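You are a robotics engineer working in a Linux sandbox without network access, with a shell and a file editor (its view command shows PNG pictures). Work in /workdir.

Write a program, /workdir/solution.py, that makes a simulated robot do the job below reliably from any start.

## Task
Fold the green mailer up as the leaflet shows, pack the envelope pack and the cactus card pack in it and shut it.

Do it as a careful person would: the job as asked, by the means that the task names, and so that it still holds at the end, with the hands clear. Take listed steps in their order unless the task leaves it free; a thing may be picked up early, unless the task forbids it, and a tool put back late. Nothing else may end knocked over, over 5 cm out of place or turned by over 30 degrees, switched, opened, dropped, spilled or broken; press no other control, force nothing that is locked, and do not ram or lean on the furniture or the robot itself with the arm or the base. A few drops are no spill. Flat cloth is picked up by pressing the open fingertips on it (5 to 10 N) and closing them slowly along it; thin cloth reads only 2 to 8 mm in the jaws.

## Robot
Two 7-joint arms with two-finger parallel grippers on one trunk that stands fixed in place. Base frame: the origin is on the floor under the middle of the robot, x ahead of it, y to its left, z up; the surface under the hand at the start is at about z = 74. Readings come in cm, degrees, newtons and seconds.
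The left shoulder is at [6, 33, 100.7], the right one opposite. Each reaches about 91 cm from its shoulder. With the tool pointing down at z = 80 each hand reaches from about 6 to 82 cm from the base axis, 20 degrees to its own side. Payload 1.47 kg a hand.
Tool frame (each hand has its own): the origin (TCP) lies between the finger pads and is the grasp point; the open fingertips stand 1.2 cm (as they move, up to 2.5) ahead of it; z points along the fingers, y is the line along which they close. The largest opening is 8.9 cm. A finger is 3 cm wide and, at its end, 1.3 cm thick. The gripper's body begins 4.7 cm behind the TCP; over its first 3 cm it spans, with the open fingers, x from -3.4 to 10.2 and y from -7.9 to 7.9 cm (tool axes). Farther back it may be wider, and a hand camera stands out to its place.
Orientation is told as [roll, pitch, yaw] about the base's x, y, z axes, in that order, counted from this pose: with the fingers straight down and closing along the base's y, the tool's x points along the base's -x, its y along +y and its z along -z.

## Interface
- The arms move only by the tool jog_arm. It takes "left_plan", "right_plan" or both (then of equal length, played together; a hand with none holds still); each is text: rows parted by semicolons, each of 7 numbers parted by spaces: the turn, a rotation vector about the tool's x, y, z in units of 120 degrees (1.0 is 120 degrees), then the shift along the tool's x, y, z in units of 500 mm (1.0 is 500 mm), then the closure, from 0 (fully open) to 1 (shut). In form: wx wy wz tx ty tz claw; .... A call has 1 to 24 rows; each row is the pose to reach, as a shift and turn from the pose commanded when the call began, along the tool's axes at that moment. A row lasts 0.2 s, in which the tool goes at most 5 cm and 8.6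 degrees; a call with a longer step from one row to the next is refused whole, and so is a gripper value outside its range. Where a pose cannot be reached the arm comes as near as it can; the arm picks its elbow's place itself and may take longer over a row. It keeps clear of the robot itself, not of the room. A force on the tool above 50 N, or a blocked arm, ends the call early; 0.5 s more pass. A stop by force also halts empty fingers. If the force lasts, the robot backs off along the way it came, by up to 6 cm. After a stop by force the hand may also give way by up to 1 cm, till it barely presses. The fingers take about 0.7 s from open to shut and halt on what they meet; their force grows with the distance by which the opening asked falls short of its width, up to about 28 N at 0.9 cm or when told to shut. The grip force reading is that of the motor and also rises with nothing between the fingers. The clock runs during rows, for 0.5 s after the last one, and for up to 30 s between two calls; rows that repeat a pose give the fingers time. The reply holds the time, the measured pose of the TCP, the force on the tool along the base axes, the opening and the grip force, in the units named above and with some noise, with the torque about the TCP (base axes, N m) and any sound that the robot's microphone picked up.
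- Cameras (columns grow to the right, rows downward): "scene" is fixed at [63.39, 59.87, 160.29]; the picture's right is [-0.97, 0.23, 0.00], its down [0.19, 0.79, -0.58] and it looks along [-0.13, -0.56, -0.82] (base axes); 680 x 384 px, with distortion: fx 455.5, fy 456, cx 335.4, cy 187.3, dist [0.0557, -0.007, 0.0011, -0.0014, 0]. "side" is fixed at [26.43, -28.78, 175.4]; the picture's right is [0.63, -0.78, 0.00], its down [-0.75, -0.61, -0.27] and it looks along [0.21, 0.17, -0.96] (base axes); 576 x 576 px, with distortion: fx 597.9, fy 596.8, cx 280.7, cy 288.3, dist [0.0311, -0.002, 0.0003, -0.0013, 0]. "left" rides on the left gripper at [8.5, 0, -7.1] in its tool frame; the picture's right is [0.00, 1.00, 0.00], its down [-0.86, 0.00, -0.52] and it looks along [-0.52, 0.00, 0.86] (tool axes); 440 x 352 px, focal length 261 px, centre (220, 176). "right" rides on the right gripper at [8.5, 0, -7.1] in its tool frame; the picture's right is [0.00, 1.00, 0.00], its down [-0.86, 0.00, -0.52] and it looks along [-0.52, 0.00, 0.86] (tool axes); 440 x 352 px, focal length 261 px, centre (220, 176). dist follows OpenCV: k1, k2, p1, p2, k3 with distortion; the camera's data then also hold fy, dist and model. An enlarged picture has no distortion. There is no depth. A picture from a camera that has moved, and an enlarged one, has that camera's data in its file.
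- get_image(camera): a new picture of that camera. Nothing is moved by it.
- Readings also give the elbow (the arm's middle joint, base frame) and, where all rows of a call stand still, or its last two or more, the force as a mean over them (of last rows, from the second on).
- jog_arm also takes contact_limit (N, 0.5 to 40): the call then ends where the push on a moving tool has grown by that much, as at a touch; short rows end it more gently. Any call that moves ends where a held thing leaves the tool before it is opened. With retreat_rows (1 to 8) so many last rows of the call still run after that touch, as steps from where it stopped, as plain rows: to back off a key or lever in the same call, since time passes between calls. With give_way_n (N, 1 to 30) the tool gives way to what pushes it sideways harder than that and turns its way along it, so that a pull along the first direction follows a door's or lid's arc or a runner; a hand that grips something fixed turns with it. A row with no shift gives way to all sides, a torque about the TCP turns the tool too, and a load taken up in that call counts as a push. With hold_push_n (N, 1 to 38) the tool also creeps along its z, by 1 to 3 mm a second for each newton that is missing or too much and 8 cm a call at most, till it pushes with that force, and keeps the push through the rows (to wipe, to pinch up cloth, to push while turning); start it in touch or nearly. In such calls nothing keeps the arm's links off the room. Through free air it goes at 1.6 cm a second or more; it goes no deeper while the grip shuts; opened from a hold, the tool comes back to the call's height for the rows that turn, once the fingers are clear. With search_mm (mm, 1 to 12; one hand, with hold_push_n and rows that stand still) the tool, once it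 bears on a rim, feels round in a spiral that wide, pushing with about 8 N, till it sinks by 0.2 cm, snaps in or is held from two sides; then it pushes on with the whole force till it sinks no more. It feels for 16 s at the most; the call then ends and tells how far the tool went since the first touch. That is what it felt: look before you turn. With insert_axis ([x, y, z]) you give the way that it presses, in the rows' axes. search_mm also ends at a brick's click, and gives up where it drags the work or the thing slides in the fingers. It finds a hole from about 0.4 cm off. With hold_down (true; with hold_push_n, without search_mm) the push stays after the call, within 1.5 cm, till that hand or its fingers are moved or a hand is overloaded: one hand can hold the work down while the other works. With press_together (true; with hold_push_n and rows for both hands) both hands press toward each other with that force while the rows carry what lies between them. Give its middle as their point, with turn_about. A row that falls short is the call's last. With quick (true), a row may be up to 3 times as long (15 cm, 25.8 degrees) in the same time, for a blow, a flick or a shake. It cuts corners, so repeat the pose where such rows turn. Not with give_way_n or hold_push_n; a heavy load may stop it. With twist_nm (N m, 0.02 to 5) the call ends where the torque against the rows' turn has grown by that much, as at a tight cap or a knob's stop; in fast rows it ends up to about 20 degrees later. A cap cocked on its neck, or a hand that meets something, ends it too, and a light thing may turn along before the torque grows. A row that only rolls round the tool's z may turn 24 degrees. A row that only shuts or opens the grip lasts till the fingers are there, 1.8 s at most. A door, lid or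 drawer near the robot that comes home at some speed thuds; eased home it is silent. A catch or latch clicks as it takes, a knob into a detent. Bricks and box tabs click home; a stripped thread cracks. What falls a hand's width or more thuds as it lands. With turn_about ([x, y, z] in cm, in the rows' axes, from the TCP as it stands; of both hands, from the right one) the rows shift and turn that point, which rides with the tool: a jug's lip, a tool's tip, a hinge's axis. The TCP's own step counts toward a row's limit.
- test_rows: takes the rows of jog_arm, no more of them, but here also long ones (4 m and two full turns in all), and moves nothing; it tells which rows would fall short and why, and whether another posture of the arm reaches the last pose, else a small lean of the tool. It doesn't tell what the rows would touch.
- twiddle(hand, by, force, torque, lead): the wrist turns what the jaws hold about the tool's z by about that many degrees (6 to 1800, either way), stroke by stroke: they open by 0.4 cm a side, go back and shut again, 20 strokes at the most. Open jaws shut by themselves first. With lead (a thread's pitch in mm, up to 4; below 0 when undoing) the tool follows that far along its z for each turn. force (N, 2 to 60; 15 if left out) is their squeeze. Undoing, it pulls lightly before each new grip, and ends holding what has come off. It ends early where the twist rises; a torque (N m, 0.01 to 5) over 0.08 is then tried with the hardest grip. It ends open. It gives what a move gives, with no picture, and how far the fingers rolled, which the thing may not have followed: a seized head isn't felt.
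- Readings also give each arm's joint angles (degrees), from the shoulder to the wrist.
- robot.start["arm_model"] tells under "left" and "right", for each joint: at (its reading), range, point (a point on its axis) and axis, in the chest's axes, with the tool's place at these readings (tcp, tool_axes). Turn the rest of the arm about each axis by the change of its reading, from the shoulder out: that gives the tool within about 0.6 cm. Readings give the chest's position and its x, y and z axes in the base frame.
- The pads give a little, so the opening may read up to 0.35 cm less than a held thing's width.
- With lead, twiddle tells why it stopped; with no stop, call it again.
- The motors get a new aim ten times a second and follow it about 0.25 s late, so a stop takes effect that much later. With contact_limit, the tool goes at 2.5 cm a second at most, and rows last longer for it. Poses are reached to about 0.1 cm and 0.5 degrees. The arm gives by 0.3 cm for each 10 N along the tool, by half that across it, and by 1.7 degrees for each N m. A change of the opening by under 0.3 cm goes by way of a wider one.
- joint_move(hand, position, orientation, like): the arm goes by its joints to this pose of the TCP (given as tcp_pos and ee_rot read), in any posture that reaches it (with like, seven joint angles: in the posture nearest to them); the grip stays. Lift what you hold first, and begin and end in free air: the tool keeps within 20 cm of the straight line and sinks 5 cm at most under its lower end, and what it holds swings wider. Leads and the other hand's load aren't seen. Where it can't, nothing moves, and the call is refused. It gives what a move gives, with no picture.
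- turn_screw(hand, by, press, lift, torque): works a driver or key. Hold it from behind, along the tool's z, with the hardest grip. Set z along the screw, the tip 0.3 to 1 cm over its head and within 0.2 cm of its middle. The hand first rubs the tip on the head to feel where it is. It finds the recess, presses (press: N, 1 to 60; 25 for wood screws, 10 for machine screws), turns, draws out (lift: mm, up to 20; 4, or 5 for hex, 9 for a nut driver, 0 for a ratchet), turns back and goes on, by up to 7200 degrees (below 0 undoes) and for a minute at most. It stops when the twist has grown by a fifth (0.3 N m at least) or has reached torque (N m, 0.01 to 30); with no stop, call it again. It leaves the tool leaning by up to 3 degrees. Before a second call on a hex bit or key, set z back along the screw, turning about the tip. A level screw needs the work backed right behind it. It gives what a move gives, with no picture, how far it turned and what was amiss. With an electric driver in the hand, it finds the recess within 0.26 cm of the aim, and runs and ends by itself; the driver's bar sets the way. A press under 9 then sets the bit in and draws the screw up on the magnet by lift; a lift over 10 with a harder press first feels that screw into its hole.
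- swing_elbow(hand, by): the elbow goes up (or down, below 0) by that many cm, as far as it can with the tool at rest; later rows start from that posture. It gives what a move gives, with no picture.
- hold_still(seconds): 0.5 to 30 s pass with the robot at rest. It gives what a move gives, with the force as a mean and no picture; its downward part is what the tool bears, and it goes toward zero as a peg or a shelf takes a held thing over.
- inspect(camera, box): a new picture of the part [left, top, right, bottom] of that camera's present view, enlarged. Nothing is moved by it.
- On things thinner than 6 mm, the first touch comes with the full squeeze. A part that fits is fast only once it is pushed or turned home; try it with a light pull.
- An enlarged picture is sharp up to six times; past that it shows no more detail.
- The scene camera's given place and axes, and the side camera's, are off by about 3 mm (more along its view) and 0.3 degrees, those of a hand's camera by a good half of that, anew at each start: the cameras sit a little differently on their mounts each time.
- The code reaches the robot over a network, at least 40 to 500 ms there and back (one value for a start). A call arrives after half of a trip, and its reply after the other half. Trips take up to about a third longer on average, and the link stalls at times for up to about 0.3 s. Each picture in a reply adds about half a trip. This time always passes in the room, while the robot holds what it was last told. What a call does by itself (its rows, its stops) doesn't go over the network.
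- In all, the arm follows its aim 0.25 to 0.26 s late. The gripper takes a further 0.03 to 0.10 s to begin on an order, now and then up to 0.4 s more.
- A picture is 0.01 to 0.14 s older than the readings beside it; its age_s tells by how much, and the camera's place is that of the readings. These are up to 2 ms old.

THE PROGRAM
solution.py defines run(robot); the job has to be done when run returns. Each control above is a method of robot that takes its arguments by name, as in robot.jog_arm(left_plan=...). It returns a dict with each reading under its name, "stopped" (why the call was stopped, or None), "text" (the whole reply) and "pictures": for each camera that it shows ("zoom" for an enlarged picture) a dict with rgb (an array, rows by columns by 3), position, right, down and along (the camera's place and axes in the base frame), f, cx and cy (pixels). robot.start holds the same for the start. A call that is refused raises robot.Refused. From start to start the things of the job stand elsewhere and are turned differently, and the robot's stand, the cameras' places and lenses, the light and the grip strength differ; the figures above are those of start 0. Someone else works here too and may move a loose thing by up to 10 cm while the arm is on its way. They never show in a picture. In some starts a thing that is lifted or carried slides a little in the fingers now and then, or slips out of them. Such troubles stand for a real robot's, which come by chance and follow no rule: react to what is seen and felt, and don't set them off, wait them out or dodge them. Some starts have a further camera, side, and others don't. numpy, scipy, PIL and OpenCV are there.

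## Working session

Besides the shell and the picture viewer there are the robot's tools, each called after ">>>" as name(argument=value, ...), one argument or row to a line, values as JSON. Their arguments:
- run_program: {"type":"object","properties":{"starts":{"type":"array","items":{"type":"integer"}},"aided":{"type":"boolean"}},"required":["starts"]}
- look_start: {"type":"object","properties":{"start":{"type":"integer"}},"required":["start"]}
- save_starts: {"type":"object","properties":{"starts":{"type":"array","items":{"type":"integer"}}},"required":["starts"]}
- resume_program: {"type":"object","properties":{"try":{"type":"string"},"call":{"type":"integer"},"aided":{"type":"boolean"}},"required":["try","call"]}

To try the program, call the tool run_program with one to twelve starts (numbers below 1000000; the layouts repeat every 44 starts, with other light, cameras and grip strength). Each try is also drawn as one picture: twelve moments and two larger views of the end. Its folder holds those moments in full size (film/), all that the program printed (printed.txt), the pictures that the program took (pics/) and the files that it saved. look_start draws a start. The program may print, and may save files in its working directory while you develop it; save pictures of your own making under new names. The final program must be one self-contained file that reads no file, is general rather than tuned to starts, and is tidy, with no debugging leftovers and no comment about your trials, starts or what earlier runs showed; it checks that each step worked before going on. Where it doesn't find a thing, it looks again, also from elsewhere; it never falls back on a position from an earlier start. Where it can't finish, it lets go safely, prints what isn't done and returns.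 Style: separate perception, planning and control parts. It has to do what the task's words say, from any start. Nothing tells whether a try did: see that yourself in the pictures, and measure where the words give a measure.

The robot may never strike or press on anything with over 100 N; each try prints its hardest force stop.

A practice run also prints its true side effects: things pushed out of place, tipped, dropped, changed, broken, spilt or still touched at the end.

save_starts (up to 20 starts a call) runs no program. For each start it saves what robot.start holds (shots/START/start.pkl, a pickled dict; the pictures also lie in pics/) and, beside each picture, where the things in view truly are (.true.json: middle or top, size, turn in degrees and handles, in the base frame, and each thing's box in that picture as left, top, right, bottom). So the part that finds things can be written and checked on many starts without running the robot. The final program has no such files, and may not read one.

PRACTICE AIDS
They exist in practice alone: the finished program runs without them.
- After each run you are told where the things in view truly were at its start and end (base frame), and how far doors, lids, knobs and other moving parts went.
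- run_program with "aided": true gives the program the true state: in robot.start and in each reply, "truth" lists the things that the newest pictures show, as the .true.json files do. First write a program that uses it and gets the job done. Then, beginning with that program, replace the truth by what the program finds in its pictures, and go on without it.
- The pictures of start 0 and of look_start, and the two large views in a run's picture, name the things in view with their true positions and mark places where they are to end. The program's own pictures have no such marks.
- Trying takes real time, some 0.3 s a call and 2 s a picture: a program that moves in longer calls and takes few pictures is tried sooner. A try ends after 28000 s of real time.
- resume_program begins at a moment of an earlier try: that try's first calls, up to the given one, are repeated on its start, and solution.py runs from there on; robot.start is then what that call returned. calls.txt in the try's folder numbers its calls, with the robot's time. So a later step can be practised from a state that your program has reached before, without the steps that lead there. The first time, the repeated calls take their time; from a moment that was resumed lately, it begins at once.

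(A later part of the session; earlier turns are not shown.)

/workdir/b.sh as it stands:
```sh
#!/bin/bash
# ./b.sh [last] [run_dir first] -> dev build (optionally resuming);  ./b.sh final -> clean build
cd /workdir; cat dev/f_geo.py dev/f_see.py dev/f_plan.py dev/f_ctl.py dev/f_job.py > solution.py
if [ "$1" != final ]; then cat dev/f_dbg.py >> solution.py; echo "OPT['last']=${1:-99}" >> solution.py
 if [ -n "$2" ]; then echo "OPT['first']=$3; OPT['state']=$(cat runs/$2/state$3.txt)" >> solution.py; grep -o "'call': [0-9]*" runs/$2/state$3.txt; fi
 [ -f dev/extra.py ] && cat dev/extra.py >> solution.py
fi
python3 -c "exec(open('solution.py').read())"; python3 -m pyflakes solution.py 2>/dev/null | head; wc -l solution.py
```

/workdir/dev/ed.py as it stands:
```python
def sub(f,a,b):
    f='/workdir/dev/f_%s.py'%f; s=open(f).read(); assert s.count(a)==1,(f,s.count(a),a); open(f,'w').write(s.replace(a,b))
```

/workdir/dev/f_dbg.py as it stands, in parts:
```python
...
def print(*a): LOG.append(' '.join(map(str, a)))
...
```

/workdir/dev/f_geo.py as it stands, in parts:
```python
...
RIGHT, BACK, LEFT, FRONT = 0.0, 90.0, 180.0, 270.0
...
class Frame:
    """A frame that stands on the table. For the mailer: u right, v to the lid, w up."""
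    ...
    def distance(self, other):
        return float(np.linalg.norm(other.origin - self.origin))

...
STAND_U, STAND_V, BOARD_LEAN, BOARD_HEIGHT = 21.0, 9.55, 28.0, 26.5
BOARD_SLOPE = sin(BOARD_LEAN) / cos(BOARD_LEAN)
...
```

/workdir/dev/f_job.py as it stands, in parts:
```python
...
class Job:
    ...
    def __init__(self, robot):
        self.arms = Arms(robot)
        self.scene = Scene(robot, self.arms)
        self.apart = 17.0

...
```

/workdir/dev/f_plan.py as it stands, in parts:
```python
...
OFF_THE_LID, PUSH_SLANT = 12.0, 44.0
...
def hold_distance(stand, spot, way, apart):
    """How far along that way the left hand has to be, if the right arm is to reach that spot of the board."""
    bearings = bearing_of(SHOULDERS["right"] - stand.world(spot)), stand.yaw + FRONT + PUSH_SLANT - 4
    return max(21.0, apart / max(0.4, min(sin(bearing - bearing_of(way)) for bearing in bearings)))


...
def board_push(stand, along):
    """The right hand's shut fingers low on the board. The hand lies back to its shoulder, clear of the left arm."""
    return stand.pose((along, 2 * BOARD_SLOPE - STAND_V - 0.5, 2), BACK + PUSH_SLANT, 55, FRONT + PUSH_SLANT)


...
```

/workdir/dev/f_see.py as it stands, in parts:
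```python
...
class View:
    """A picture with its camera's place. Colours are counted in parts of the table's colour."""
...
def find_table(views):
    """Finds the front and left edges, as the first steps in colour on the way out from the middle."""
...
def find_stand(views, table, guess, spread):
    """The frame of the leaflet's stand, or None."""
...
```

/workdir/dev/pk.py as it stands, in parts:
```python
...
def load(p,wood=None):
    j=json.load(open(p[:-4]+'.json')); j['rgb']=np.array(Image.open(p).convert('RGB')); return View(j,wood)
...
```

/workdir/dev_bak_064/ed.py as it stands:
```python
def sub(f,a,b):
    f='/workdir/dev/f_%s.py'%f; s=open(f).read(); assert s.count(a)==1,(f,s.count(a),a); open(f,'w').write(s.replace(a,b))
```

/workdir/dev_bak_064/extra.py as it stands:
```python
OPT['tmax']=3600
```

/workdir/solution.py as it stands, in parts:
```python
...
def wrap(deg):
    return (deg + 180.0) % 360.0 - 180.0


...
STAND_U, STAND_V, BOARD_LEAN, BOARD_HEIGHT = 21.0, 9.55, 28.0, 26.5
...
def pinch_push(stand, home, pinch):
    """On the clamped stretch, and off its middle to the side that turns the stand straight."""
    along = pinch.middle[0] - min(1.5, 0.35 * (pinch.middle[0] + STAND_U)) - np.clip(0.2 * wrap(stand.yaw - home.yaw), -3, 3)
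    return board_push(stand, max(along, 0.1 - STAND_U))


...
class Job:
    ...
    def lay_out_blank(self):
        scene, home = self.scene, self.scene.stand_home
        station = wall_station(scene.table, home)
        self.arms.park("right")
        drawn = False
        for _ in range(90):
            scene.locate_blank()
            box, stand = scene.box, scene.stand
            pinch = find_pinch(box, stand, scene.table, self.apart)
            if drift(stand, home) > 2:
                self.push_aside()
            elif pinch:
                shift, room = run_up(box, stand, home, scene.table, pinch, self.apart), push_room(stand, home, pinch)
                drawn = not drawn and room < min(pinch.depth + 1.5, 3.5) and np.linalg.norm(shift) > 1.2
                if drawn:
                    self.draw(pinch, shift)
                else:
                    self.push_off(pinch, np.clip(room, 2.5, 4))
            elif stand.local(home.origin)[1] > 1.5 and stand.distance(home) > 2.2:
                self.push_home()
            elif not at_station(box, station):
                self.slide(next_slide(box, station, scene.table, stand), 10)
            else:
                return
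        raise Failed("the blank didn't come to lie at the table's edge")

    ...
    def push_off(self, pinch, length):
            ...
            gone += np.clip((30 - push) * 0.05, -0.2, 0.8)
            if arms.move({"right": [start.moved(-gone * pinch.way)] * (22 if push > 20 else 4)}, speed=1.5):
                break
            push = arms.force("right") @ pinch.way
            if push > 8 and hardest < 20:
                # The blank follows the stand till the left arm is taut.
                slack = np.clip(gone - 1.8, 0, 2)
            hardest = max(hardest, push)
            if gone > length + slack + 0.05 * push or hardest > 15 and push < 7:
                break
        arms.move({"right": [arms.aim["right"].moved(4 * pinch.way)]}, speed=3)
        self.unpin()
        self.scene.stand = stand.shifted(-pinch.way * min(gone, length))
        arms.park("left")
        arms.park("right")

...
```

```bash
cd /workdir; grep "RIGHT\|  cam\|CRASH\|!!!!" runs/066_start56/log.txt | cut -c1-330
```

```text
RIGHT 83 55 44 tip [73.1 15.5 76.2] [18.9, 70.3, 35.3, 69.0, 43.8, -11.4, -78.4] [32.44, -20.56, 106.37] | right hand would fall short: row 17, 18, 19, 20, 21, 22, 23, 24 (row 17: the arm is stretched; short by 0.5 cm and 0.0 degrees; no clear posture reaches the last pose from here)
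  cam 75 x 48 last ok y 15 apart 14.3 left hand would fall short: row 12, 13, 14, 15, 16, 17, 18, 19, 20, 21, 22, 23, 24 (row 12: the arm would meet the other arm; shor
  cam 75 x 54 last ok y 17 apart 12.4 left hand would fall short: row 10, 11, 12, 13, 14, 15, 16, 17, 18, 19, 20, 21, 22, 23, 24 (row 10: the arm would meet the other a
  cam 120 x 48 last ok y 14 apart 13.5 left hand would fall short: row 13, 14, 15, 16, 17, 18, 19, 20, 21, 22, 23, 24 (row 13: the arm would meet the other arm; short by
  cam 120 x 54 last ok y 17 apart 12.4 left hand would fall short: row 10, 11, 12, 13, 14, 15, 16, 17, 18, 19, 20, 21, 22, 23, 24 (row 10: the arm would meet the other a
RIGHT 83 66 44 tip [73.1 15.5 76.2] [17.0, 76.1, 23.2, 72.0, -24.7, -27.0, -8.6] [33.73, -22.14, 103.1] | right hand would fall short: row 18, 19, 20, 21, 22, 23, 24 (row 18: the arm is stretched; short by 0.5 cm and 0.0 degrees; no clear posture reaches the last pose from here)
  cam 75 x 48 last ok y 7 apart 7.8 left hand would fall short: row 20, 21, 22, 23, 24 (row 20: the arm would meet the other arm; short by 1.2 cm and 0.0 degrees; no 
  cam 75 x 54 last ok y 10 apart 6.7 left hand would fall short: row 17, 18, 19, 20, 21, 22, 23, 24 (row 17: the arm would meet the other arm; short by 1.0 cm and 0.0 
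  cam 120 x 48 last ok y 5 apart 6.2 left hand would fall short: row 22, 23, 24 (row 22: the arm would meet the other arm; short by 1.0 cm and 0.0 degrees; no clear po
  cam 120 x 54 last ok y 10 apart 6.7 left hand would fall short: row 17, 18, 19, 20, 21, 22, 23, 24 (row 17: the arm would meet the other arm; short by 1.1 cm and 0.0 
RIGHT 83 66 36 tip [73.1 15.5 76.2] [32.2, 72.5, 2.8, 73.9, -8.0, -32.2, 1.9] [30.83, -17.08, 104.51] | right hand would fall short: row 18, 19, 20, 21, 22, 23, 24 (row 18: the arm is stretched; short by 0.6 cm and 0.0 degrees; no clear posture reaches the last pose from here)
  cam 75 x 48 last ok y 9 apart 9.4 left hand would fall short: row 18, 19, 20, 21, 22, 23, 24 (row 18: the arm would meet the other arm; short by 0.7 cm and 0.0 degr
  cam 75 x 54 last ok y 13 apart 9.2 left hand would fall short: row 14, 15, 16, 17, 18, 19, 20, 21, 22, 23, 24 (row 14: the arm would meet the other arm; short by 0.4
  cam 120 x 48 last ok y 9 apart 9.4 left hand would fall short: row 18, 19, 20, 21, 22, 23, 24 (row 18: the arm would meet the other arm; short by 0.5 cm and 0.0 degr
  cam 120 x 54 last ok y 13 apart 9.2 left hand would fall short: row 14, 15, 16, 17, 18, 19, 20, 21, 22, 23, 24 (row 14: the arm would meet the other arm; short by 1.0
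RIGHT 83 55 56 tip [73.1 15.5 76.2] [8.5, 73.9, 42.5, 71.4, 11.4, -1.5, -63.4] [34.49, -25.28, 104.99] | right hand would fall short: row 15, 16, 17, 18, 19, 20, 21, 22, 23, 24 (row 15: the arm is stretched; short by 0.6 cm and 0.0 degrees; no clear posture reaches the last pose from here)
  cam 75 x 48 last ok y 8 apart 8.6 left hand would fall short: row 19, 20, 21, 22, 23, 24 (row 19: the arm would meet the other arm; short by 1.3 cm and 0.0 degrees;
  cam 75 x 54 last ok y 11 apart 7.5 left hand would fall short: row 16, 17, 18, 19, 20, 21, 22, 23, 24 (row 16: the arm would meet the other arm; short by 1.3 cm and 
  cam 120 x 48 last ok y 9 apart 9.4 left hand would fall short: row 18, 19, 20, 21, 22, 23, 24 (row 18: the arm would meet the other arm; short by 0.7 cm and 0.0 degr
  cam 120 x 54 last ok y 12 apart 8.3 left hand would fall short: row 15, 16, 17, 18, 19, 20, 21, 22, 23, 24 (row 15: the arm would meet the other arm; short by 0.7 cm 
RIGHT 78 55 44 tip [68.1 15.5 76.2] [10.8, 69.6, 47.9, 83.8, 37.2, -23.7, -79.0] [33.42, -23.81, 107.25] | every row is in reach
  cam 75 x 48 last ok y 16 apart 12.8 left hand would fall short: row 11, 12, 13, 14, 15, 16, 17, 18, 19, 20, 21, 22, 23, 24 (row 11: the arm would meet the other arm; 
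  cam 75 x 54 last ok y 16 apart 9.1 left hand would fall short: row 11, 12, 13, 14, 15, 16, 17, 18, 19, 20, 21, 22, 23, 24 (row 11: the arm would meet the other arm; 
  cam 120 x 48 last ok y 17 apart 13.5 left hand would fall short: row 10, 11, 12, 13, 14, 15, 16, 17, 18, 19, 20, 21, 22, 23, 24 (row 10: the arm would meet the other a
  cam 120 x 54 last ok y 16 apart 9.1 left hand would fall short: row 11, 12, 13, 14, 15, 16, 17, 18, 19, 20, 21, 22, 23, 24 (row 11: the arm would meet the other arm; 
```

```bash
cd /workdir; cat > /tmp/e.py <<'EOF'
exec(open('/workdir/dev/ed.py').read())
sub('plan','''BACK + PUSH_SLANT, 55, FRONT + PUSH_SLANT)''','''BACK + PUSH_SLANT, 65, FRONT + PUSH_SLANT)''')
sub('plan','''(along, 2 * BOARD_SLOPE - STAND_V - 0.5, 2)''','''(along, 2.2 * BOARD_SLOPE - STAND_V - 0.5, 2.2)''')
sub('plan','''    return max(21.0, apart / max(''','''    return max(apart + 7, apart / max(''')
sub('job','''self.apart = 17.0''','''self.apart = 12.0''')
EOF
python3 /tmp/e.py; echo "OPT['tmax']=1000" > dev/extra.py; ./b.sh 2 064_start56 2
```

```text
'call': 38
1810 solution.py
```

>>> resume_program(
  try="064_start56",
  call=38,
  aided=true,
)

```text
start 56: the program ran to its end; ended at 1001 s after 331 calls; force stops 2, the hardest at 50 N; side effects: mailer back is still touched; picture: runs/067_start56/film.png
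truly, at the start (base frame, cm): green mailer middle [56.9, 29.1, 74.2], turned -119.0 degrees; envelope pack middle [63.5, -4.6, 74.8], turned -167.0 degrees; green mailer inside top [57.3, 28.9, 74.3], turned -119.0 degrees; cactus card pack middle [60.5, -16.8, 74.9], turned 134.0 degrees; green mailer left front ear middle [54.8, 43.3, 74.4], turned to -0.0 degrees (shut 90.0, open 0.0); green mailer front wall middle [49.2, 33.3, 74.2], turned to -0.0 degrees (shut 90.0, open 0.0); green mailer left outer wall middle [62.7, 39.7, 74.3], turned to -0.1 degrees (shut 90.0, open 0.0); green mailer left wall top middle [64.3, 42.5, 74.4], turned to -0.0 degrees (shut 90.0, open 0.0); green mailer left inner wall middle [65.8, 45.3, 74.4], turned to -0.0 degrees (shut 90.0, open 0.0); green mailer right front ear middle [43.8, 23.2, 74.1], turned to 0.3 degrees (shut 90.0, open 0.0); green mailer right inner wall middle [48.1, 12.8, 74.1], turned to -0.0 degrees (shut 90.0, open 0.0); green mailer left back ear middle [70.1, 34.9, 74.3], turned to -0.0 degrees (shut 90.0, open 0.0); green mailer back wall middle [64.7, 24.8, 74.2], turned to 0.1 degrees (shut 90.0, open 0.0); green mailer right outer wall middle [51.1, 18.4, 74.1], turned to 0.7 degrees (shut 90.0, open 0.0); green mailer right wall top middle [49.6, 15.6, 74.1], turned to -0.0 degrees (shut 90.0, open 0.0); green mailer right back ear middle [59.1, 14.9, 74.1], turned to 1.0 degrees (shut 90.0, open 0.0)
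truly, at the end (base frame, cm): green mailer middle [54.3, 30.7, 74.1], turned -20.0 degrees; envelope pack middle [63.9, -26.5, 74.8], turned -90.0 degrees; green mailer inside top [54.4, 31.1, 74.2], turned -20.0 degrees; cactus card pack middle [50.9, -26.1, 74.9], turned 90.0 degrees; green mailer back wall middle [57.2, 39.1, 74.1], turned to -0.0 degrees (shut 90.0, open 0.0); green mailer lid middle [60.2, 47.3, 74.1], turned to 0.1 degrees (shut 90.0, open 0.0); green mailer left back ear middle [46.4, 42.8, 74.1], turned to 0.2 degrees (shut 90.0, open 0.0); green mailer right back ear middle [67.9, 35.0, 74.2], turned to 1.2 degrees (shut 90.0, open 0.0); green mailer left lid wing middle [50.4, 51.0, 74.1], turned to 0.1 degrees (shut 90.0, open 0.0); green mailer right lid wing middle [70.1, 43.9, 74.2], turned to 1.1 degrees (shut 90.0, open 0.0); green mailer left outer wall middle [42.9, 34.8, 74.1], turned to 0.0 degrees (shut 90.0, open 0.0); green mailer right outer wall middle [65.6, 26.6, 74.1], turned to 0.0 degrees (shut 90.0, open 0.0); green mailer tuck flap middle [63.0, 55.2, 74.1], turned to -0.0 degrees (shut 90.0, open 0.0); green mailer left wall top middle [39.8, 35.9, 74.1], turned to 0.0 degrees (shut 90.0, open 0.0); green mailer front wall middle [51.3, 22.4, 74.1], turned to 0.0 degrees (shut 90.0, open 0.0); green mailer right wall top middle [68.7, 25.5, 74.1], turned to 0.6 degrees (shut 90.0, open 0.0)
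truly, parts that move: green mailer left front ear turns from 90 (shut) to 0 (open) degrees: -0 at the start, -0 to -0 on the way, -0 at the end; green mailer front wall turns from 90 (shut) to 0 (open) degrees: -0 at the start, -0 to -0 on the way, 0 at the end; green mailer left outer wall turns from 90 (shut) to 0 (open) degrees: -0.1 at the start, -0.1 to -0.1 on the way, -0.1 at the end; green mailer left wall top turns from 90 (shut) to 0 (open) degrees: -0 at the start, -0 to -0 on the way, -0 at the end; green mailer left inner wall turns from 90 (shut) to 0 (open) degrees: -0 at the start, -0 to -0 on the way, -0 at the end; green mailer right front ear turns from 90 (shut) to 0 (open) degrees: 0.3 at the start, 0.3 to 0.9 on the way, 0.9 at the end; green mailer right inner wall turns from 90 (shut) to 0 (open) degrees: -0 at the start, -0 to -0 on the way, 0 at the end; green mailer left back ear turns from 90 (shut) to 0 (open) degrees: -0 at the start, -0 to -0 on the way, -0 at the end
CRASH g:1727 < _call:1068 < move:936 < slide:1322 < lay_out_blank:1311 < g:1794 < attempt:1208 < run:1689 < run:1805 TimeoutError('dev time limit')
```

```bash
cd /workdir; python3 dev/cyc.py runs/067_start56/log.txt 100 | cut -c1-150; grep "pinch t\|other arm\|50 N\|out of reach" runs/067_start56/log.txt | cut -c1-170; grep "stand " runs/067_start56/log.txt | tail -4
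```

```text
  73       F 0 stand 86.8,-1.9|-87 E 76.2,18.6 box|-119 rel -32 E@box -0.1,22.0 lid 0.0-2.6,tuck 2.6-9.3
 101 draw  F 0 stand 79.9,0.3|-85 E 68.6,20.4 box|-117 rel -32 E@box -0.1,21.7 lid 0.0-3.2,tuck 3.2-9.4
 394 off   F29 stand 82.6,1.3|-86 E 71.6,21.6 box|-113 rel -27 E@box -1.2,24.6 tuck 0.0-8.7
 423 asid  F 0 stand 83.0,-1.3|-86 E 72.0,19.0 box|-114 rel -28 E@box -1.1,24.5 tuck 0.0-8.7
 549 off   F25 stand 82.6,-2.6|-98 E 76.1,19.5 box|-114 rel -16 E@box -2.6,27.8 tuck 0.0-3.3
 591 draw  F 0 stand 78.2,-0.9|-95 E 70.5,20.9 box|-113 rel -18 E@box -2.7,27.5 tuck 0.0-3.9
 690 off   F22 stand 88.1,3.7|-71 E 72.2,20.4 box|-114 rel -43 E@box -3.0,28.3 tuck 0.0-0.6
 718 asid  F 0 stand 89.4,-1.3|-72 E 73.8,15.7 box|-116 rel -44 E@box -2.4,28.4 tuck 0.0-0.4
 747 draw  F 0 stand 86.8,-0.4|-71 E 70.9,16.3 box|-116 rel -45 E@box -2.6,28.6 tuck 0.0-0.3
 812 off   F21 stand 89.5,0.2|-72 E 73.9,17.2 box|-115 rel -43 E@box -4.8,31.5 
 847 slide F 0 stand 90.7,0.6|-76 E 76.4,18.7 box|-103 rel -27 E@box 4.6,28.6 tuck 0.0-0.3
 875 draw  F 0 stand 90.8,0.7|-76 E 76.5,18.8 box|-103 rel -27 E@box 4.3,31.1 
 910 slide F 0 stand 90.9,0.2|-77 E 76.9,18.5 box|-49 rel 28 E@box 21.6,0.0 
 961 off   F 1 stand 92.2,-0.1|-80 E 79.1,18.9 box|-49 rel 31 E@box 23.6,2.7 
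    !!!! g:1727 < _call:1068 < move:936 < slide:1322 < lay_out_blank:1311 TimeoutError('dev time limit')
  * pinch t=74 way 173 depth 7.5 middle 4.5 hold [11.9  3.7] dist 22
52 101s unpin:1331 L(11.7,4.0,0.2)w0.0F(0,-1,2)q24,14,-4,138,2,25,94 stopped in row 2 (left hand): the force on the tool passed its limit at 50 N (the readings are from a
  * pinch t=107 way 175 depth 7.4 middle 4.8 hold [11.5  3.7] dist 22
  * pinch t=411 way 170 depth 4.5 middle 4.3 hold [6.7 7.9] dist 19
  * pinch t=430 way 178 depth 5.0 middle 4.3 hold [10.8  8.1] dist 20
  * pinch t=566 way 166 depth 1.1 middle 2.0 hold [2.7 9.1] dist 19
  * pinch t=597 way 165 depth 1.2 middle 2.2 hold [1.9 9.1] dist 19
  * pinch t=704 way -179 depth 0.8 middle 0.2 hold [5.9 9.9] dist 20
  * pinch t=723 way 180 depth 0.5 middle 0.3 hold [6.7 9.5] dist 21
  * pinch t=753 way -179 depth 0.6 middle 0.2 hold [6.7 9.9] dist 21
  * pinch t=852 way -176 depth 0.0 middle 0.0 hold [11.9  3.7] dist 26
312 873s draw:1338 L(12.1,4.0,0.2)w0.0F(-1,-1,2)q16,16,4,135,-3,26,98 GM(47.1,30.0,74.1|-103) stopped in row 4 (left hand): the force on the tool passed its limit at 50 N
  * pinch t=916 way 175 depth 0.1 middle 0.0 hold [10.8 -9.3] dist 14
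350 955s push_off:1362 L(11.1,-9.1,0.2)w0.0F(-1,2,36)q16,36,-4,102,3,39,85 R(23.3,1.3,2.1)w0.0q22,101,69,22,-17,14,-63 ML(92.0,0.1,87.3|-80) right hand out of reach, appr
351 957s push_off:1362 L(11.1,-9.1,0.2)w0.0F(-0,1,36)q16,36,-4,102,3,39,86 R(23.6,1.2,2.2)w0.0q21,99,63,25,-6,12,-67 right hand out of reach, approached as far as the arm
  * stand err(1.34,0.24|-4.3) 90.7,0.6|-76
  * stand err(1.45,0.33|-4.4) 90.8,0.7|-76
  * stand err(1.50,-0.18|-4.8) 90.9,0.2|-77
  * stand err(0.13,-0.20|0.5) 92.2,-0.1|-80
```

```bash
cd /workdir; awk '/#### 2/{f=1} f' runs/067_start56/log.txt | awk '/pinch t=597/{f=1} f' | cut -c1-165 | grep -v "^.* look:" | head -120
```

```text
  * pinch t=597 way 165 depth 1.2 middle 2.2 hold [1.9 9.1] dist 19
200 606s push_off:1348 R(0.9,22.2,20.9)w0.0 ML(78.1,-0.8,87.3|-95) 
202 609s push_off:1349 R(0.3,27.2,2.3)w0.0 
203 610s push_off:1350 R(-0.1,28.0,2.2)w0.0 
206 616s pin:1328 L(2.2,9.3,0.3)w0.0 
212 627s push_off:1358 L(2.2,9.4,0.1)w0.0F(0,4,34) 
213 629s push_off:1362 L(2.2,9.4,0.1)w0.0F(0,3,37) R(-0.5,28.4,2.2)w0.0F(3,-6,2) 
214 631s push_off:1362 L(2.2,9.4,0.1)w0.0F(0,4,35) R(-0.5,28.4,2.3)w0.0F(8,-15,5) GM(44.6,29.2,74.1|-114) 
215 633s push_off:1362 L(2.2,9.4,0.1)w0.0F(-1,7,34) R(-0.9,28.6,2.3)w0.0F(9,-19,6) 
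216 635s push_off:1362 L(2.2,9.4,0.1)w0.0F(-2,9,33) R(-0.5,28.8,2.4)w0.0F(7,-22,6) 
217 641s push_off:1362 L(2.2,9.2,0.0)w0.0F(-2,11,34) R(-0.4,29.0,2.3)w0.0F(6,-21,6) GM(45.1,29.0,74.1|-113) 
218 646s push_off:1362 L(2.3,9.2,0.1)w0.0F(-2,13,34) R(-0.7,29.3,2.5)w0.0F(7,-21,7) 
219 652s push_off:1362 L(2.3,9.4,0.2)w0.0F(-3,14,34) R(-1.1,29.6,2.4)w0.0F(7,-20,7) 
220 657s push_off:1362 L(2.3,9.3,0.2)w0.0F(-4,15,33) R(-1.1,30.1,2.7)w0.0F(7,-20,7) 
221 663s push_off:1362 L(2.1,9.2,0.2)w0.0F(-4,16,33) R(-1.2,30.3,2.7)w0.0F(7,-20,8) GM(45.6,29.0,74.1|-114) 
222 668s push_off:1362 L(2.2,8.9,0.2)w0.0F(-5,15,34) R(-1.2,30.7,2.6)w0.0F(8,-22,8) 
223 674s push_off:1362 L(2.4,8.9,0.2)w0.0F(-5,16,34) R(-1.3,30.7,2.7)w0.0F(8,-23,9) 
224 679s push_off:1362 L(2.4,8.7,0.2)w0.0F(-5,16,34) R(-1.2,30.7,2.7)w0.0F(8,-23,9) GM(46.2,29.0,74.1|-114) 
225 684s push_off:1362 L(2.5,8.6,0.2)w0.0F(-5,15,34) R(-1.3,30.9,2.7)w0.0F(9,-24,9) 
226 687s push_off:1371 L(2.5,8.6,0.2)w0.0F(-4,13,36) R(-0.1,28.8,2.3)w0.0 
227 688s unpin:1331 L(2.4,8.3,0.3)w0.0 GM(45.1,29.2,74.2|-114/1) 
228 690s push_off:1374 L(2.3,8.3,29.5)w0.0 ML(88.1,3.7,87.3|-70) 
  * fit call 236 v1 s1 err(0.23,-0.09|0.2) q0.000 
  * stand err(0.05,0.01|-0.7) 88.1,3.7|-71
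  * pinch t=704 way -179 depth 0.8 middle 0.2 hold [5.9 9.9] dist 20
239 715s push_asid:1383 L(-5.8,30.2,3.2)w0.0F(-1,-1,2) GM(47.2,26.0,74.2|-116/1) ML(89.3,-1.1,87.3|-72) 
240 718s push_asid:1384 L(-5.3,26.0,5.3)w0.0 
  * fit call 244 v1 s1 err(0.21,-0.32|-0.3) q0.000 
  * stand err(0.13,-0.22|-0.1) 89.4,-1.3|-72
  * pinch t=723 way 180 depth 0.5 middle 0.3 hold [6.7 9.5] dist 21
247 732s pin:1328 L(6.9,9.9,0.2)w0.0 
253 742s draw:1338 L(6.9,9.8,0.0)w0.0F(-3,7,24) 
254 744s draw:1338 L(6.9,9.8,0.1)w0.0F(-3,11,29) GM(46.6,25.9,74.1|-116) 
255 746s draw:1338 L(6.9,9.9,0.2)w0.0F(-3,10,28) GM(45.5,26.1,74.1|-116) 
256 747s unpin:1331 L(7.1,9.6,0.9)w0.0 GM(44.1,26.5,74.2|-116/1) 
  * fit call 260 v1 s1 err(0.21,-0.29|-0.3) q0.000 
  * stand err(-2.51,0.73|1.2) 86.8,-0.4|-71
  * pinch t=753 way -179 depth 0.6 middle 0.2 hold [6.7 9.9] dist 21
263 762s push_off:1348 R(0.3,22.9,21.0)w0.0 ML(86.6,-0.3,87.3|-70) 
265 766s push_off:1349 R(-2.1,27.3,2.3)w0.0 
266 768s push_off:1350 R(-2.5,28.1,2.1)w0.0 
269 774s pin:1328 L(6.9,10.0,0.2)w0.0F(2,1,0) 
274 783s push_off:1358 L(6.9,10.0,0.1)w0.0F(-6,1,34) 
275 786s push_off:1362 L(6.8,10.0,0.1)w0.0F(-6,1,34) R(-2.9,28.1,2.2)w0.0F(8,-9,2) 
276 788s push_off:1362 L(6.9,10.1,-0.0)w0.0F(-6,3,34) R(-2.8,28.4,2.1)w0.0F(12,-15,4) 
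277 790s push_off:1362 L(6.8,10.1,0.1)w0.0F(-7,6,34) R(-3.2,28.4,2.1)w0.0F(14,-18,5) 
278 795s push_off:1362 L(6.9,10.1,0.1)w0.0F(-8,9,34) R(-3.0,28.6,2.2)w0.0F(13,-19,6) 
279 800s push_off:1362 L(6.8,10.0,0.1)w0.0F(-8,8,35) R(-3.1,28.8,2.2)w0.0F(14,-21,7) GM(44.6,26.1,74.1|-114) 
280 806s push_off:1362 L(6.8,10.1,0.1)w0.0F(-8,7,37) R(-3.1,30.5,2.2)w0.0F(2,-3,1) 
281 808s push_off:1371 L(6.8,10.1,0.1)w0.0F(-7,7,37) R(-1.4,27.1,2.1)w0.0 
282 810s unpin:1331 L(6.8,10.2,0.7)w0.0 GM(43.4,26.2,74.1|-115) 
283 812s push_off:1374 L(6.9,10.1,29.4)w0.0 ML(89.4,0.4,87.3|-72) 
  * fit call 291 v1 s1 err(0.14,-0.15|0.2) q0.000 
  * stand err(0.07,-0.17|-0.1) 89.5,0.2|-72
294 837s slide:1320 L(0.0,9.3,0.2)w8.9 
297 846s slide:1322 L(-0.7,9.2,0.2)w8.9F(4,-4,10) GM(49.5,29.6,74.1|-103) 
298 847s slide:1323 L(-0.7,8.9,2.5)w8.9 
  * fit call 302 v1 s1 err(0.13,-0.21|-0.2) q0.000 
  * stand err(1.34,0.24|-4.3) 90.7,0.6|-76
  * pinch t=852 way -176 depth 0.0 middle 0.0 hold [11.9  3.7] dist 26
305 861s pin:1328 L(12.1,3.9,0.2)w0.0 
310 870s draw:1338 L(12.2,4.1,0.1)w0.0F(-2,10,24) 
311 872s draw:1338 L(12.1,3.9,0.0)w0.0F(-1,11,28) GM(48.0,29.8,74.1|-103) 
312 873s draw:1338 L(12.1,4.0,0.2)w0.0F(-1,-1,2)q16,16,4,135,-3,26,98 GM(47.1,30.0,74.1|-103) stopped in row 4 (left hand): the force on the tool passed its limit at
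313 875s unpin:1331 L(12.1,4.1,3.1)w0.0 
  * fit call 317 v1 s1 err(0.21,-0.09|0.1) q0.000 
  * stand err(1.45,0.33|-4.4) 90.8,0.7|-76
320 891s slide:1320 L(0.1,9.1,0.3)w8.9 
323 900s slide:1322 L(-0.1,9.2,-0.1)w8.9F(1,-4,11) GM(62.2,36.4,74.1|-83) 
324 905s slide:1322 L(-0.8,8.5,0.0)w8.9F(-3,3,9) GM(63.0,36.0,74.1|-52) 
325 907s slide:1322 L(-1.3,8.1,0.2)w8.9F(2,2,10) GM(62.7,34.8,74.1|-49) 
326 908s slide:1323 L(-1.4,8.2,1.3)w8.9q2,44,-13,88,13,49,40 stopped in row 2 (left hand): the held thing left the tool; the commanded pose is now the measured one
327 910s slide:1323 L(-1.1,8.2,2.7)w8.9 
  * fit call 331 v1 s1 err(0.24,-0.19|-0.3) q0.000 
  * stand err(1.50,-0.18|-4.8) 90.9,0.2|-77
  * pinch t=916 way 175 depth 0.1 middle 0.0 hold [10.8 -9.3] dist 14
334 925s push_off:1348 R(17.2,-4.4,21.0)w0.0 ML(90.9,0.3,87.3|-77) 
336 929s push_off:1349 R(20.7,-1.1,2.1)w0.0 
337 931s push_off:1350 R(21.6,-0.4,2.1)w0.0 
340 937s pin:1328 L(11.1,-9.3,0.2)w0.0 
346 947s push_off:1358 L(11.1,-9.2,0.1)w0.0F(0,3,34) 
347 950s push_off:1362 L(11.1,-9.1,0.2)w0.0F(-0,2,35) R(21.9,0.1,2.4)w0.0F(-1,-1,2) 
348 952s push_off:1362 L(11.1,-9.1,0.2)w0.0F(-0,2,36) R(22.7,0.7,2.3)w0.0 ML(91.5,0.2,87.3|-79) 
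349 954s push_off:1362 L(11.1,-9.1,0.2)w0.0F(-0,2,36) R(23.0,1.3,2.2)w0.0 
350 955s push_off:1362 L(11.1,-9.1,0.2)w0.0F(-1,2,36)q16,36,-4,102,3,39,85 R(23.3,1.3,2.1)w0.0q22,101,69,22,-17,14,-63 ML(92.0,0.1,87.3|-80) right hand out of reach,
351 957s push_off:1362 L(11.1,-9.1,0.2)w0.0F(-0,1,36)q16,36,-4,102,3,39,86 R(23.6,1.2,2.2)w0.0q21,99,63,25,-6,12,-67 right hand out of reach, approached as far as th
352 960s push_off:1371 L(11.1,-9.1,0.2)w0.0F(-1,2,36) R(20.7,-1.6,2.2)w0.0 
353 961s unpin:1331 L(11.2,-9.2,0.5)w0.0 GM(61.6,35.0,74.1|-49) 
  * fit call 362 v1 s1 err(0.28,-0.22|-0.2) q0.000 
  * stand err(0.13,-0.20|0.5) 92.2,-0.1|-80
365 990s slide:1320 L(0.4,9.1,0.1)w8.8 
369 1001s slide:1322 L(-0.5,9.2,0.0)w8.9F(3,1,10) GM(54.3,30.7,74.1|-20) 
!!!! g:1727 < _call:1068 < move:936 < slide:1322 < lay_out_blank:1311 TimeoutError('dev time limit')
CRASH g:1727 < _call:1068 < move:936 < slide:1322 < lay_out_blank:1311 < g:1794 < attempt:1208 < run:1689 < run:1805 TimeoutError('dev time limit')
```

```bash
cd /workdir; cat > /tmp/e.py <<'EOF'
exec(open('/workdir/dev/ed.py').read())
sub('job','''        self.apart = 12.0
''','''        self.apart, self.freed = 12.0, False
''')
sub('job','''            elif pinch:
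''','''            elif pinch and (pinch.depth > 1 or not self.freed):
''')
sub('job','''            if gone > length + slack + 0.05 * push or hardest > 15 and push < 7:
''','''            self.freed = hardest > 15 and push < 7
            if self.freed or gone > length + slack + 0.05 * push:
''')
sub('plan','''    along = pinch.middle[0] - min(1.5, 0.35 * (pinch.middle[0] + STAND_U)) - np.clip(0.2 * wrap(stand.yaw - home.yaw), -3, 3)
''','''    steer = np.clip(0.2 * wrap(stand.yaw - home.yaw), -min(3, 0.4 * pinch.depth), 3)
    along = pinch.middle[0] - min(1.5, 0.35 * (pinch.middle[0] + STAND_U)) - steer
''')
EOF
python3 /tmp/e.py; ./b.sh; python3 dev/mock.py 2>&1 | tail -2; ./b.sh final; cp solution.py final_068.py; awk 'length>125' solution.py | wc -l
```

```text
1811 solution.py
CRASH g:1729 < fly:1002 < look:1109 < survey:1114 < g:1796 < attempt:1209 < run:1691 < run:1807 TimeoutError('dev time limit')
  calls 1 t=0 ["!!!! g:1729 < fly:1002 < look:1109 < survey:1114 TimeoutError('dev time limit')"]
1696 solution.py
0
```

>>> run_program(
  starts=[32,33,34,35],
)

```text
start 32: the program ran to its end; ended at 1083 s after 532 calls; force stops 2, the hardest at 50 N; side effects: none; picture: runs/068_start32/film.png
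truly, at the start (base frame, cm): green mailer middle [45.2, 33.2, 74.2], turned -156.0 degrees; envelope pack middle [44.6, -10.3, 74.8], turned -149.0 degrees; green mailer inside top [45.4, 32.8, 74.3], turned -156.0 degrees; cactus card pack middle [31.0, -5.0, 74.9], turned 50.0 degrees; green mailer front wall middle [41.6, 41.2, 74.2], turned to 0.1 degrees (shut 90.0, open 0.0); green mailer left front ear middle [52.0, 45.8, 74.3], turned to -0.0 degrees (shut 90.0, open 0.0); green mailer left outer wall middle [56.2, 38.2, 74.3], turned to -1.2 degrees (shut 90.0, open 0.0); green mailer right front ear middle [31.2, 36.4, 74.1], turned to 0.8 degrees (shut 90.0, open 0.0); green mailer right lid wing middle [43.0, 12.7, 74.1], turned to 0.8 degrees (shut 90.0, open 0.0); green mailer left wall top middle [59.2, 39.5, 74.2], turned to -0.0 degrees (shut 90.0, open 0.0); green mailer left inner wall middle [62.1, 40.8, 74.2], turned to -0.0 degrees (shut 90.0, open 0.0); green mailer right outer wall middle [34.2, 28.2, 74.1], turned to 0.7 degrees (shut 90.0, open 0.0); green mailer back wall middle [48.9, 25.1, 74.2], turned to -0.0 degrees (shut 90.0, open 0.0); green mailer tuck flap middle [56.0, 9.5, 74.3], turned to -0.0 degrees (shut 90.0, open 0.0); green mailer left back ear middle [59.2, 30.0, 74.3], turned to -0.0 degrees (shut 90.0, open 0.0); green mailer right wall top middle [31.2, 26.8, 74.1], turned to 0.0 degrees (shut 90.0, open 0.0)
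truly, at the end (base frame, cm): green mailer middle [48.9, 6.1, 74.1], turned -85.0 degrees; envelope pack middle [49.5, 6.5, 75.0], turned 5.0 degrees; green mailer inside top [49.3, 6.2, 74.2], turned -85.0 degrees; cactus card pack middle [49.3, 6.6, 76.7], turned -175.0 degrees; tea towel middle [45.5, -44.8, 74.1]; green mailer left wall top middle [48.1, 15.0, 80.1], turned to 88.0 degrees (shut 90.0, open 0.0); green mailer left front ear middle [44.8, 14.6, 77.0], turned to 89.5 degrees (shut 90.0, open 0.0); green mailer left outer wall middle [48.0, 15.2, 77.1], turned to 89.5 degrees (shut 90.0, open 0.0); green mailer left inner wall middle [48.1, 14.7, 77.2], turned to 91.3 degrees (shut 90.0, open 0.0); green mailer left lid wing middle [48.4, 13.9, 77.7], turned to 103.2 degrees (shut 90.0, open 0.0); green mailer left back ear middle [51.4, 15.3, 77.1], turned to 89.5 degrees (shut 90.0, open 0.0); green mailer lid middle [49.3, 6.2, 79.9], turned to 94.7 degrees (shut 90.0, open 0.0); green mailer front wall middle [43.0, 5.6, 77.1], turned to 89.6 degrees (shut 90.0, open 0.0); green mailer tuck flap middle [43.4, 5.6, 77.0], turned to 84.5 degrees (shut 90.0, open 0.0)
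truly, parts that move: green mailer front wall turns from 90 (shut) to 0 (open) degrees: 0.1 at the start, 0.1 to 0.1 on the way, 0.1 at the end; green mailer left front ear turns from 90 (shut) to 0 (open) degrees: -0 at the start, -0 to -0 on the way, -0 at the end; green mailer left outer wall turns from 90 (shut) to 0 (open) degrees: -1.2 at the start, -1.2 to -1.2 on the way, -1.2 at the end; green mailer right front ear turns from 90 (shut) to 0 (open) degrees: 0.8 at the start, 0.8 to 0.8 on the way, 0.8 at the end; green mailer right lid wing turns from 90 (shut) to 0 (open) degrees: 0.8 at the start, 0.8 to 0.8 on the way, 0.8 at the end; green mailer left wall top turns from 90 (shut) to 0 (open) degrees: -0 at the start, -0 to -0 on the way, -0 at the end; green mailer left inner wall turns from 90 (shut) to 0 (open) degrees: -0 at the start, -0 to -0 on the way, -0 at the end; green mailer right outer wall turns from 90 (shut) to 0 (open) degrees: 0.7 at the start, 0.7 to 0.7 on the way, 0.7 at the end
The mailer is folded, packed and shut.

start 33: the program ran to its end; ended at 1392 s after 609 calls; force stops 1, the hardest at 50 N; side effects: none; picture: runs/068_start33/film.png
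truly, at the start (base frame, cm): green mailer middle [54.0, 18.8, 74.2], turned 138.0 degrees; envelope pack middle [57.8, -6.2, 74.8], turned 165.0 degrees; green mailer inside top [53.8, 18.5, 74.3], turned 138.0 degrees; cactus card pack middle [39.5, -26.4, 74.9], turned -26.0 degrees; green mailer left lid wing middle [50.0, -1.4, 74.1], turned to 0.0 degrees (shut 90.0, open 0.0); green mailer right back ear middle [39.7, 20.0, 74.1], turned to 0.1 degrees (shut 90.0, open 0.0); green mailer tuck flap middle [36.6, -0.5, 74.1], turned to -0.0 degrees (shut 90.0, open 0.0); green mailer right outer wall middle [45.0, 26.9, 74.2], turned to 0.0 degrees (shut 90.0, open 0.0); green mailer back wall middle [48.1, 12.2, 74.1], turned to 0.5 degrees (shut 90.0, open 0.0); green mailer right wall top middle [42.6, 29.1, 74.2], turned to 0.0 degrees (shut 90.0, open 0.0); green mailer right lid wing middle [34.3, 12.6, 74.1], turned to 0.2 degrees (shut 90.0, open 0.0); green mailer right inner wall middle [40.3, 31.2, 74.2], turned to 0.0 degrees (shut 90.0, open 0.0); green mailer lid middle [42.3, 5.7, 74.1], turned to 0.1 degrees (shut 90.0, open 0.0); green mailer left back ear middle [56.7, 4.7, 74.1], turned to -0.0 degrees (shut 90.0, open 0.0); green mailer right front ear middle [51.4, 32.9, 74.3], turned to -0.0 degrees (shut 90.0, open 0.0); green mailer front wall middle [59.9, 25.4, 74.3], turned to -0.0 degrees (shut 90.0, open 0.0)
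truly, at the end (base frame, cm): green mailer middle [49.6, 3.4, 74.1], turned -88.0 degrees; envelope pack middle [49.8, 3.6, 75.0], turned 1.0 degrees; green mailer inside top [50.0, 3.4, 74.2], turned -88.0 degrees; cactus card pack middle [49.7, 3.6, 76.7], turned -179.0 degrees; green mailer left wall top middle [49.3, 12.3, 80.1], turned to 88.8 degrees (shut 90.0, open 0.0); tea towel middle [50.5, -54.8, 74.1]; green mailer left outer wall middle [49.3, 12.5, 77.1], turned to 89.5 degrees (shut 90.0, open 0.0); green mailer left inner wall middle [49.3, 12.0, 77.2], turned to 90.5 degrees (shut 90.0, open 0.0); green mailer left lid wing middle [49.7, 11.2, 77.7], turned to 103.2 degrees (shut 90.0, open 0.0); green mailer left back ear middle [52.7, 12.4, 77.1], turned to 89.5 degrees (shut 90.0, open 0.0); green mailer right wall top middle [49.9, -5.5, 80.1], turned to 88.4 degrees (shut 90.0, open 0.0)
truly, parts that move: green mailer left lid wing turns from 90 (shut) to 0 (open) degrees: 0 at the start, 0 to 0.1 on the way, 0.1 at the end; green mailer right back ear turns from 90 (shut) to 0 (open) degrees: 0.1 at the start, 0.1 to 0.1 on the way, 0.1 at the end; green mailer tuck flap turns from 90 (shut) to 0 (open) degrees: -0 at the start, -0 to -0 on the way, -0 at the end; green mailer right outer wall turns from 90 (shut) to 0 (open) degrees: 0 at the start, 0 to 0 on the way, 0 at the end; green mailer back wall turns from 90 (shut) to 0 (open) degrees: 0.5 at the start, 0.5 to 0.7 on the way, 0.7 at the end; green mailer right wall top turns from 90 (shut) to 0 (open) degrees: 0 at the start, 0 to 0 on the way, 0 at the end; green mailer right lid wing turns from 90 (shut) to 0 (open) degrees: 0.2 at the start, 0.2 to 0.2 on the way, 0.2 at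 the end; green mailer right inner wall turns from 90 (shut) to 0 (open) degrees: 0 at the start, 0 to 0 on the way, 0 at the end
The mailer is folded, packed and shut.

start 34: the program ran to its end; ended at 879 s after 380 calls; force stops 0; side effects: none; picture: runs/068_start34/film.png
truly, at the start (base frame, cm): green mailer middle [46.6, 8.8, 74.1], turned -100.0 degrees; envelope pack middle [64.8, -17.5, 74.8], turned 173.0 degrees; green mailer inside top [47.0, 8.8, 74.2], turned -100.0 degrees; cactus card pack middle [52.2, -23.3, 74.9], turned 71.0 degrees; green mailer right inner wall middle [43.4, -9.4, 74.1], turned to 0.0 degrees (shut 90.0, open 0.0); green mailer right wall top middle [43.9, -6.3, 74.1], turned to 0.0 degrees (shut 90.0, open 0.0); green mailer front wall middle [37.9, 10.4, 74.1], turned to 0.0 degrees (shut 90.0, open 0.0); green mailer right outer wall middle [44.5, -3.1, 74.1], turned to -0.0 degrees (shut 90.0, open 0.0); green mailer left front ear middle [40.0, 21.6, 74.1], turned to -0.0 degrees (shut 90.0, open 0.0); green mailer right front ear middle [36.0, -0.9, 74.1], turned to -0.0 degrees (shut 90.0, open 0.0); green mailer right back ear middle [53.2, -3.9, 74.1], turned to 0.0 degrees (shut 90.0, open 0.0); green mailer left outer wall middle [48.7, 20.8, 74.1], turned to -0.0 degrees (shut 90.0, open 0.0); green mailer left wall top middle [49.2, 23.9, 74.1], turned to 0.0 degrees (shut 90.0, open 0.0); green mailer back wall middle [55.3, 7.3, 74.1], turned to -0.0 degrees (shut 90.0, open 0.0); green mailer left inner wall middle [49.8, 27.1, 74.1], turned to 0.0 degrees (shut 90.0, open 0.0); green mailer left back ear middle [57.1, 18.6, 74.1], turned to 0.0 degrees (shut 90.0, open 0.0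)
truly, at the end (base frame, cm): green mailer middle [50.4, 3.7, 74.1], turned -87.0 degrees; envelope pack middle [50.5, 4.0, 75.0], turned 3.0 degrees; green mailer inside top [50.8, 3.7, 74.2], turned -87.0 degrees; cactus card pack middle [50.5, 4.0, 76.7], turned -178.0 degrees; green mailer left wall top middle [50.0, 12.6, 80.1], turned to 88.5 degrees (shut 90.0, open 0.0); green mailer left front ear middle [46.7, 12.4, 77.0], turned to 89.5 degrees (shut 90.0, open 0.0); green mailer left outer wall middle [50.0, 12.8, 77.1], turned to 89.5 degrees (shut 90.0, open 0.0); green mailer left inner wall middle [50.0, 12.3, 77.2], turned to 90.8 degrees (shut 90.0, open 0.0); green mailer left lid wing middle [50.4, 11.4, 77.7], turned to 103.2 degrees (shut 90.0, open 0.0); green mailer left back ear middle [53.4, 12.7, 77.1], turned to 89.5 degrees (shut 90.0, open 0.0); tea towel middle [55.5, -59.8, 74.1]; green mailer right wall top middle [50.8, -5.2, 80.1], turned to 88.2 degrees (shut 90.0, open 0.0)
truly, parts that move: green mailer right inner wall turns from 90 (shut) to 0 (open) degrees: 0 at the start, 0 to 0 on the way, 0 at the end; green mailer right wall top turns from 90 (shut) to 0 (open) degrees: 0 at the start, 0 to 0 on the way, -0 at the end; green mailer front wall turns from 90 (shut) to 0 (open) degrees: 0 at the start, 0 to 0 on the way, 0 at the end; green mailer right outer wall turns from 90 (shut) to 0 (open) degrees: -0 at the start, -0 to -0 on the way, 0 at the end; green mailer left front ear turns from 90 (shut) to 0 (open) degrees: -0 at the start, -0 to -0 on the way, -0 at the end; green mailer right front ear turns from 90 (shut) to 0 (open) degrees: -0 at the start, -0 to -0 on the way, -0 at the end; green mailer right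 back ear turns from 90 (shut) to 0 (open) degrees: 0 at the start, 0 to 0 on the way, 0 at the end; green mailer left outer wall turns from 90 (shut) to 0 (open) degrees: -0 at the start, -0 to -0 on the way, 0 at the end
The mailer is folded, packed and shut.

start 35: the program ran to its end; ended at 1143 s after 499 calls; force stops 0; side effects: none; picture: runs/068_start35/film.png
truly, at the start (base frame, cm): green mailer middle [55.8, 31.9, 74.2], turned -142.0 degrees; envelope pack middle [60.4, -23.0, 74.8], turned -128.0 degrees; green mailer inside top [56.0, 31.5, 74.3], turned -142.0 degrees; cactus card pack middle [53.7, -7.2, 74.9], turned 62.0 degrees; green mailer right front ear middle [41.4, 31.7, 74.1], turned to 0.5 degrees (shut 90.0, open 0.0); green mailer front wall middle [50.4, 38.8, 74.2], turned to 0.0 degrees (shut 90.0, open 0.0); green mailer right outer wall middle [46.3, 24.4, 74.1], turned to 0.5 degrees (shut 90.0, open 0.0); green mailer right wall top middle [43.7, 22.4, 74.1], turned to 0.0 degrees (shut 90.0, open 0.0); green mailer right inner wall middle [41.2, 20.5, 74.1], turned to 0.0 degrees (shut 90.0, open 0.0); green mailer right back ear middle [52.1, 18.0, 74.1], turned to 0.5 degrees (shut 90.0, open 0.0); green mailer left front ear middle [59.5, 45.7, 74.3], turned to -0.0 degrees (shut 90.0, open 0.0); green mailer back wall middle [61.2, 24.9, 74.2], turned to 0.0 degrees (shut 90.0, open 0.0); green mailer left outer wall middle [65.3, 39.3, 74.2], turned to -1.0 degrees (shut 90.0, open 0.0); green mailer right lid wing middle [58.4, 11.4, 74.2], turned to -0.0 degrees (shut 90.0, open 0.0); green mailer left wall top middle [67.9, 41.3, 74.2], turned to -0.0 degrees (shut 90.0, open 0.0);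 green mailer left back ear middle [70.2, 32.0, 74.3], turned to -0.0 degrees (shut 90.0, open 0.0)
truly, at the end (base frame, cm): green mailer middle [49.9, 3.6, 74.1], turned -88.0 degrees; envelope pack middle [50.1, 3.7, 75.0], turned -179.0 degrees; green mailer inside top [50.3, 3.6, 74.2], turned -88.0 degrees; cactus card pack middle [49.9, 3.6, 76.7], turned -179.0 degrees; green mailer left wall top middle [49.6, 12.5, 80.1], turned to 87.8 degrees (shut 90.0, open 0.0); tea towel middle [55.5, -49.8, 74.1]; green mailer left front ear middle [46.3, 12.3, 77.0], turned to 89.5 degrees (shut 90.0, open 0.0); green mailer left outer wall middle [49.6, 12.7, 77.1], turned to 89.5 degrees (shut 90.0, open 0.0); green mailer left inner wall middle [49.6, 12.2, 77.2], turned to 91.5 degrees (shut 90.0, open 0.0); green mailer left lid wing middle [50.0, 11.3, 77.7], turned to 103.2 degrees (shut 90.0, open 0.0); green mailer right wall top middle [50.1, -5.3, 80.1], turned to 88.6 degrees (shut 90.0, open 0.0)
truly, parts that move: green mailer right front ear turns from 90 (shut) to 0 (open) degrees: 0.5 at the start, 0.5 to 0.5 on the way, 0.5 at the end; green mailer front wall turns from 90 (shut) to 0 (open) degrees: 0 at the start, 0 to 0 on the way, 0 at the end; green mailer right outer wall turns from 90 (shut) to 0 (open) degrees: 0.5 at the start, 0.5 to 0.5 on the way, 0.5 at the end; green mailer right wall top turns from 90 (shut) to 0 (open) degrees: 0 at the start, 0 to 0 on the way, 0 at the end; green mailer right inner wall turns from 90 (shut) to 0 (open) degrees: 0 at the start, 0 to 0 on the way, 0 at the end; green mailer right back ear turns from 90 (shut) to 0 (open) degrees: 0.5 at the start, 0.5 to 0.5 on the way, 0.5 at the end; green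 mailer left front ear turns from 90 (shut) to 0 (open) degrees: -0 at the start, -0 to -0 on the way, -0 at the end; green mailer back wall turns from 90 (shut) to 0 (open) degrees: 0 at the start, 0 to 0 on the way, 0 at the end
The mailer is folded, packed and shut.
```

```bash
cd /workdir; ls runs/068_start32 runs/068_start32/film; cat > dev/endcheck.py <<'EOF'
import sys,glob,json,os
exec(open('/workdir/final_068.py').read())
from PIL import Image
def pic(f):
    p=json.load(open(f[:-3]+'json')); p['rgb']=np.array(Image.open(f).convert('RGB')); return p
for d in sys.argv[1:]:
    pics=sorted([f for f in glob.glob(d+'/pics/*.png') if '/000_' not in f],key=lambda f:int(os.path.basename(f).split('_')[0]))
    V=[View(pic(f)) for f in pics[:2]]; T=find_table(V); H=find_stand(V,T,Frame(T.front+45,T.left-50,-90),6)
    wood={f.split('_')[-1]:v.wood for f,v in zip(pics,V)}; out=[]; S=H
    for f in pics[2:]:
        p=pic(f)
        if p['position'][2]>128.5 and 'left' in f:
            s=find_stand([View(p,wood[f.split('_')[-1]])],T,S,4)
            if s: S=s; out.append('%.1f/%.0f'%(S.distance(H),wrap(S.yaw-H.yaw)))
    E=find_stand([View(pic(f),wood[f.split('_')[-1]]) for f in pics[-2:]],T,S,2)
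    print(d,'table %.0f %.0f'%T,'stand offsets',' '.join(out),'END',E and '%.1f/%.0f'%(E.distance(H),wrap(E.yaw-H.yaw)))
EOF
python3 dev/endcheck.py runs/068_start3*
```

```text
runs/068_start32:
calls.txt
film
film.png
pics
printed.txt
solution.py

runs/068_start32/film:
00_0s.png
01_37s.png
02_71s.png
03_108s.png
04_162s.png
05_234s.png
06_363s.png
07_507s.png
08_690s.png
09_810s.png
10_952s.png
11_1083s.png
runs/068_start32 table 25 54 stand offsets 0.3/-0 6.3/2 2.7/3 0.6/2 0.5/2 0.6/2 0.6/2 0.6/2 0.5/2 0.6/2 END 0.3/3
runs/068_start33 table 30 44 stand offsets 0.3/-0 8.6/6 7.2/7 5.0/5 2.5/12 0.4/12 5.6/16 4.1/17 1.8/14 1.9/14 1.9/14 1.8/14 1.8/14 END 1.8/14
runs/068_start34 table 35 39 stand offsets 0.3/-0 0.1/-0 0.2/0 END 0.1/-1
runs/068_start35 table 35 49 stand offsets 0.2/0 9.1/6 7.5/7 6.3/2 2.1/-2 2.1/-2 2.2/-2 2.1/-2 END 1.9/-2
```

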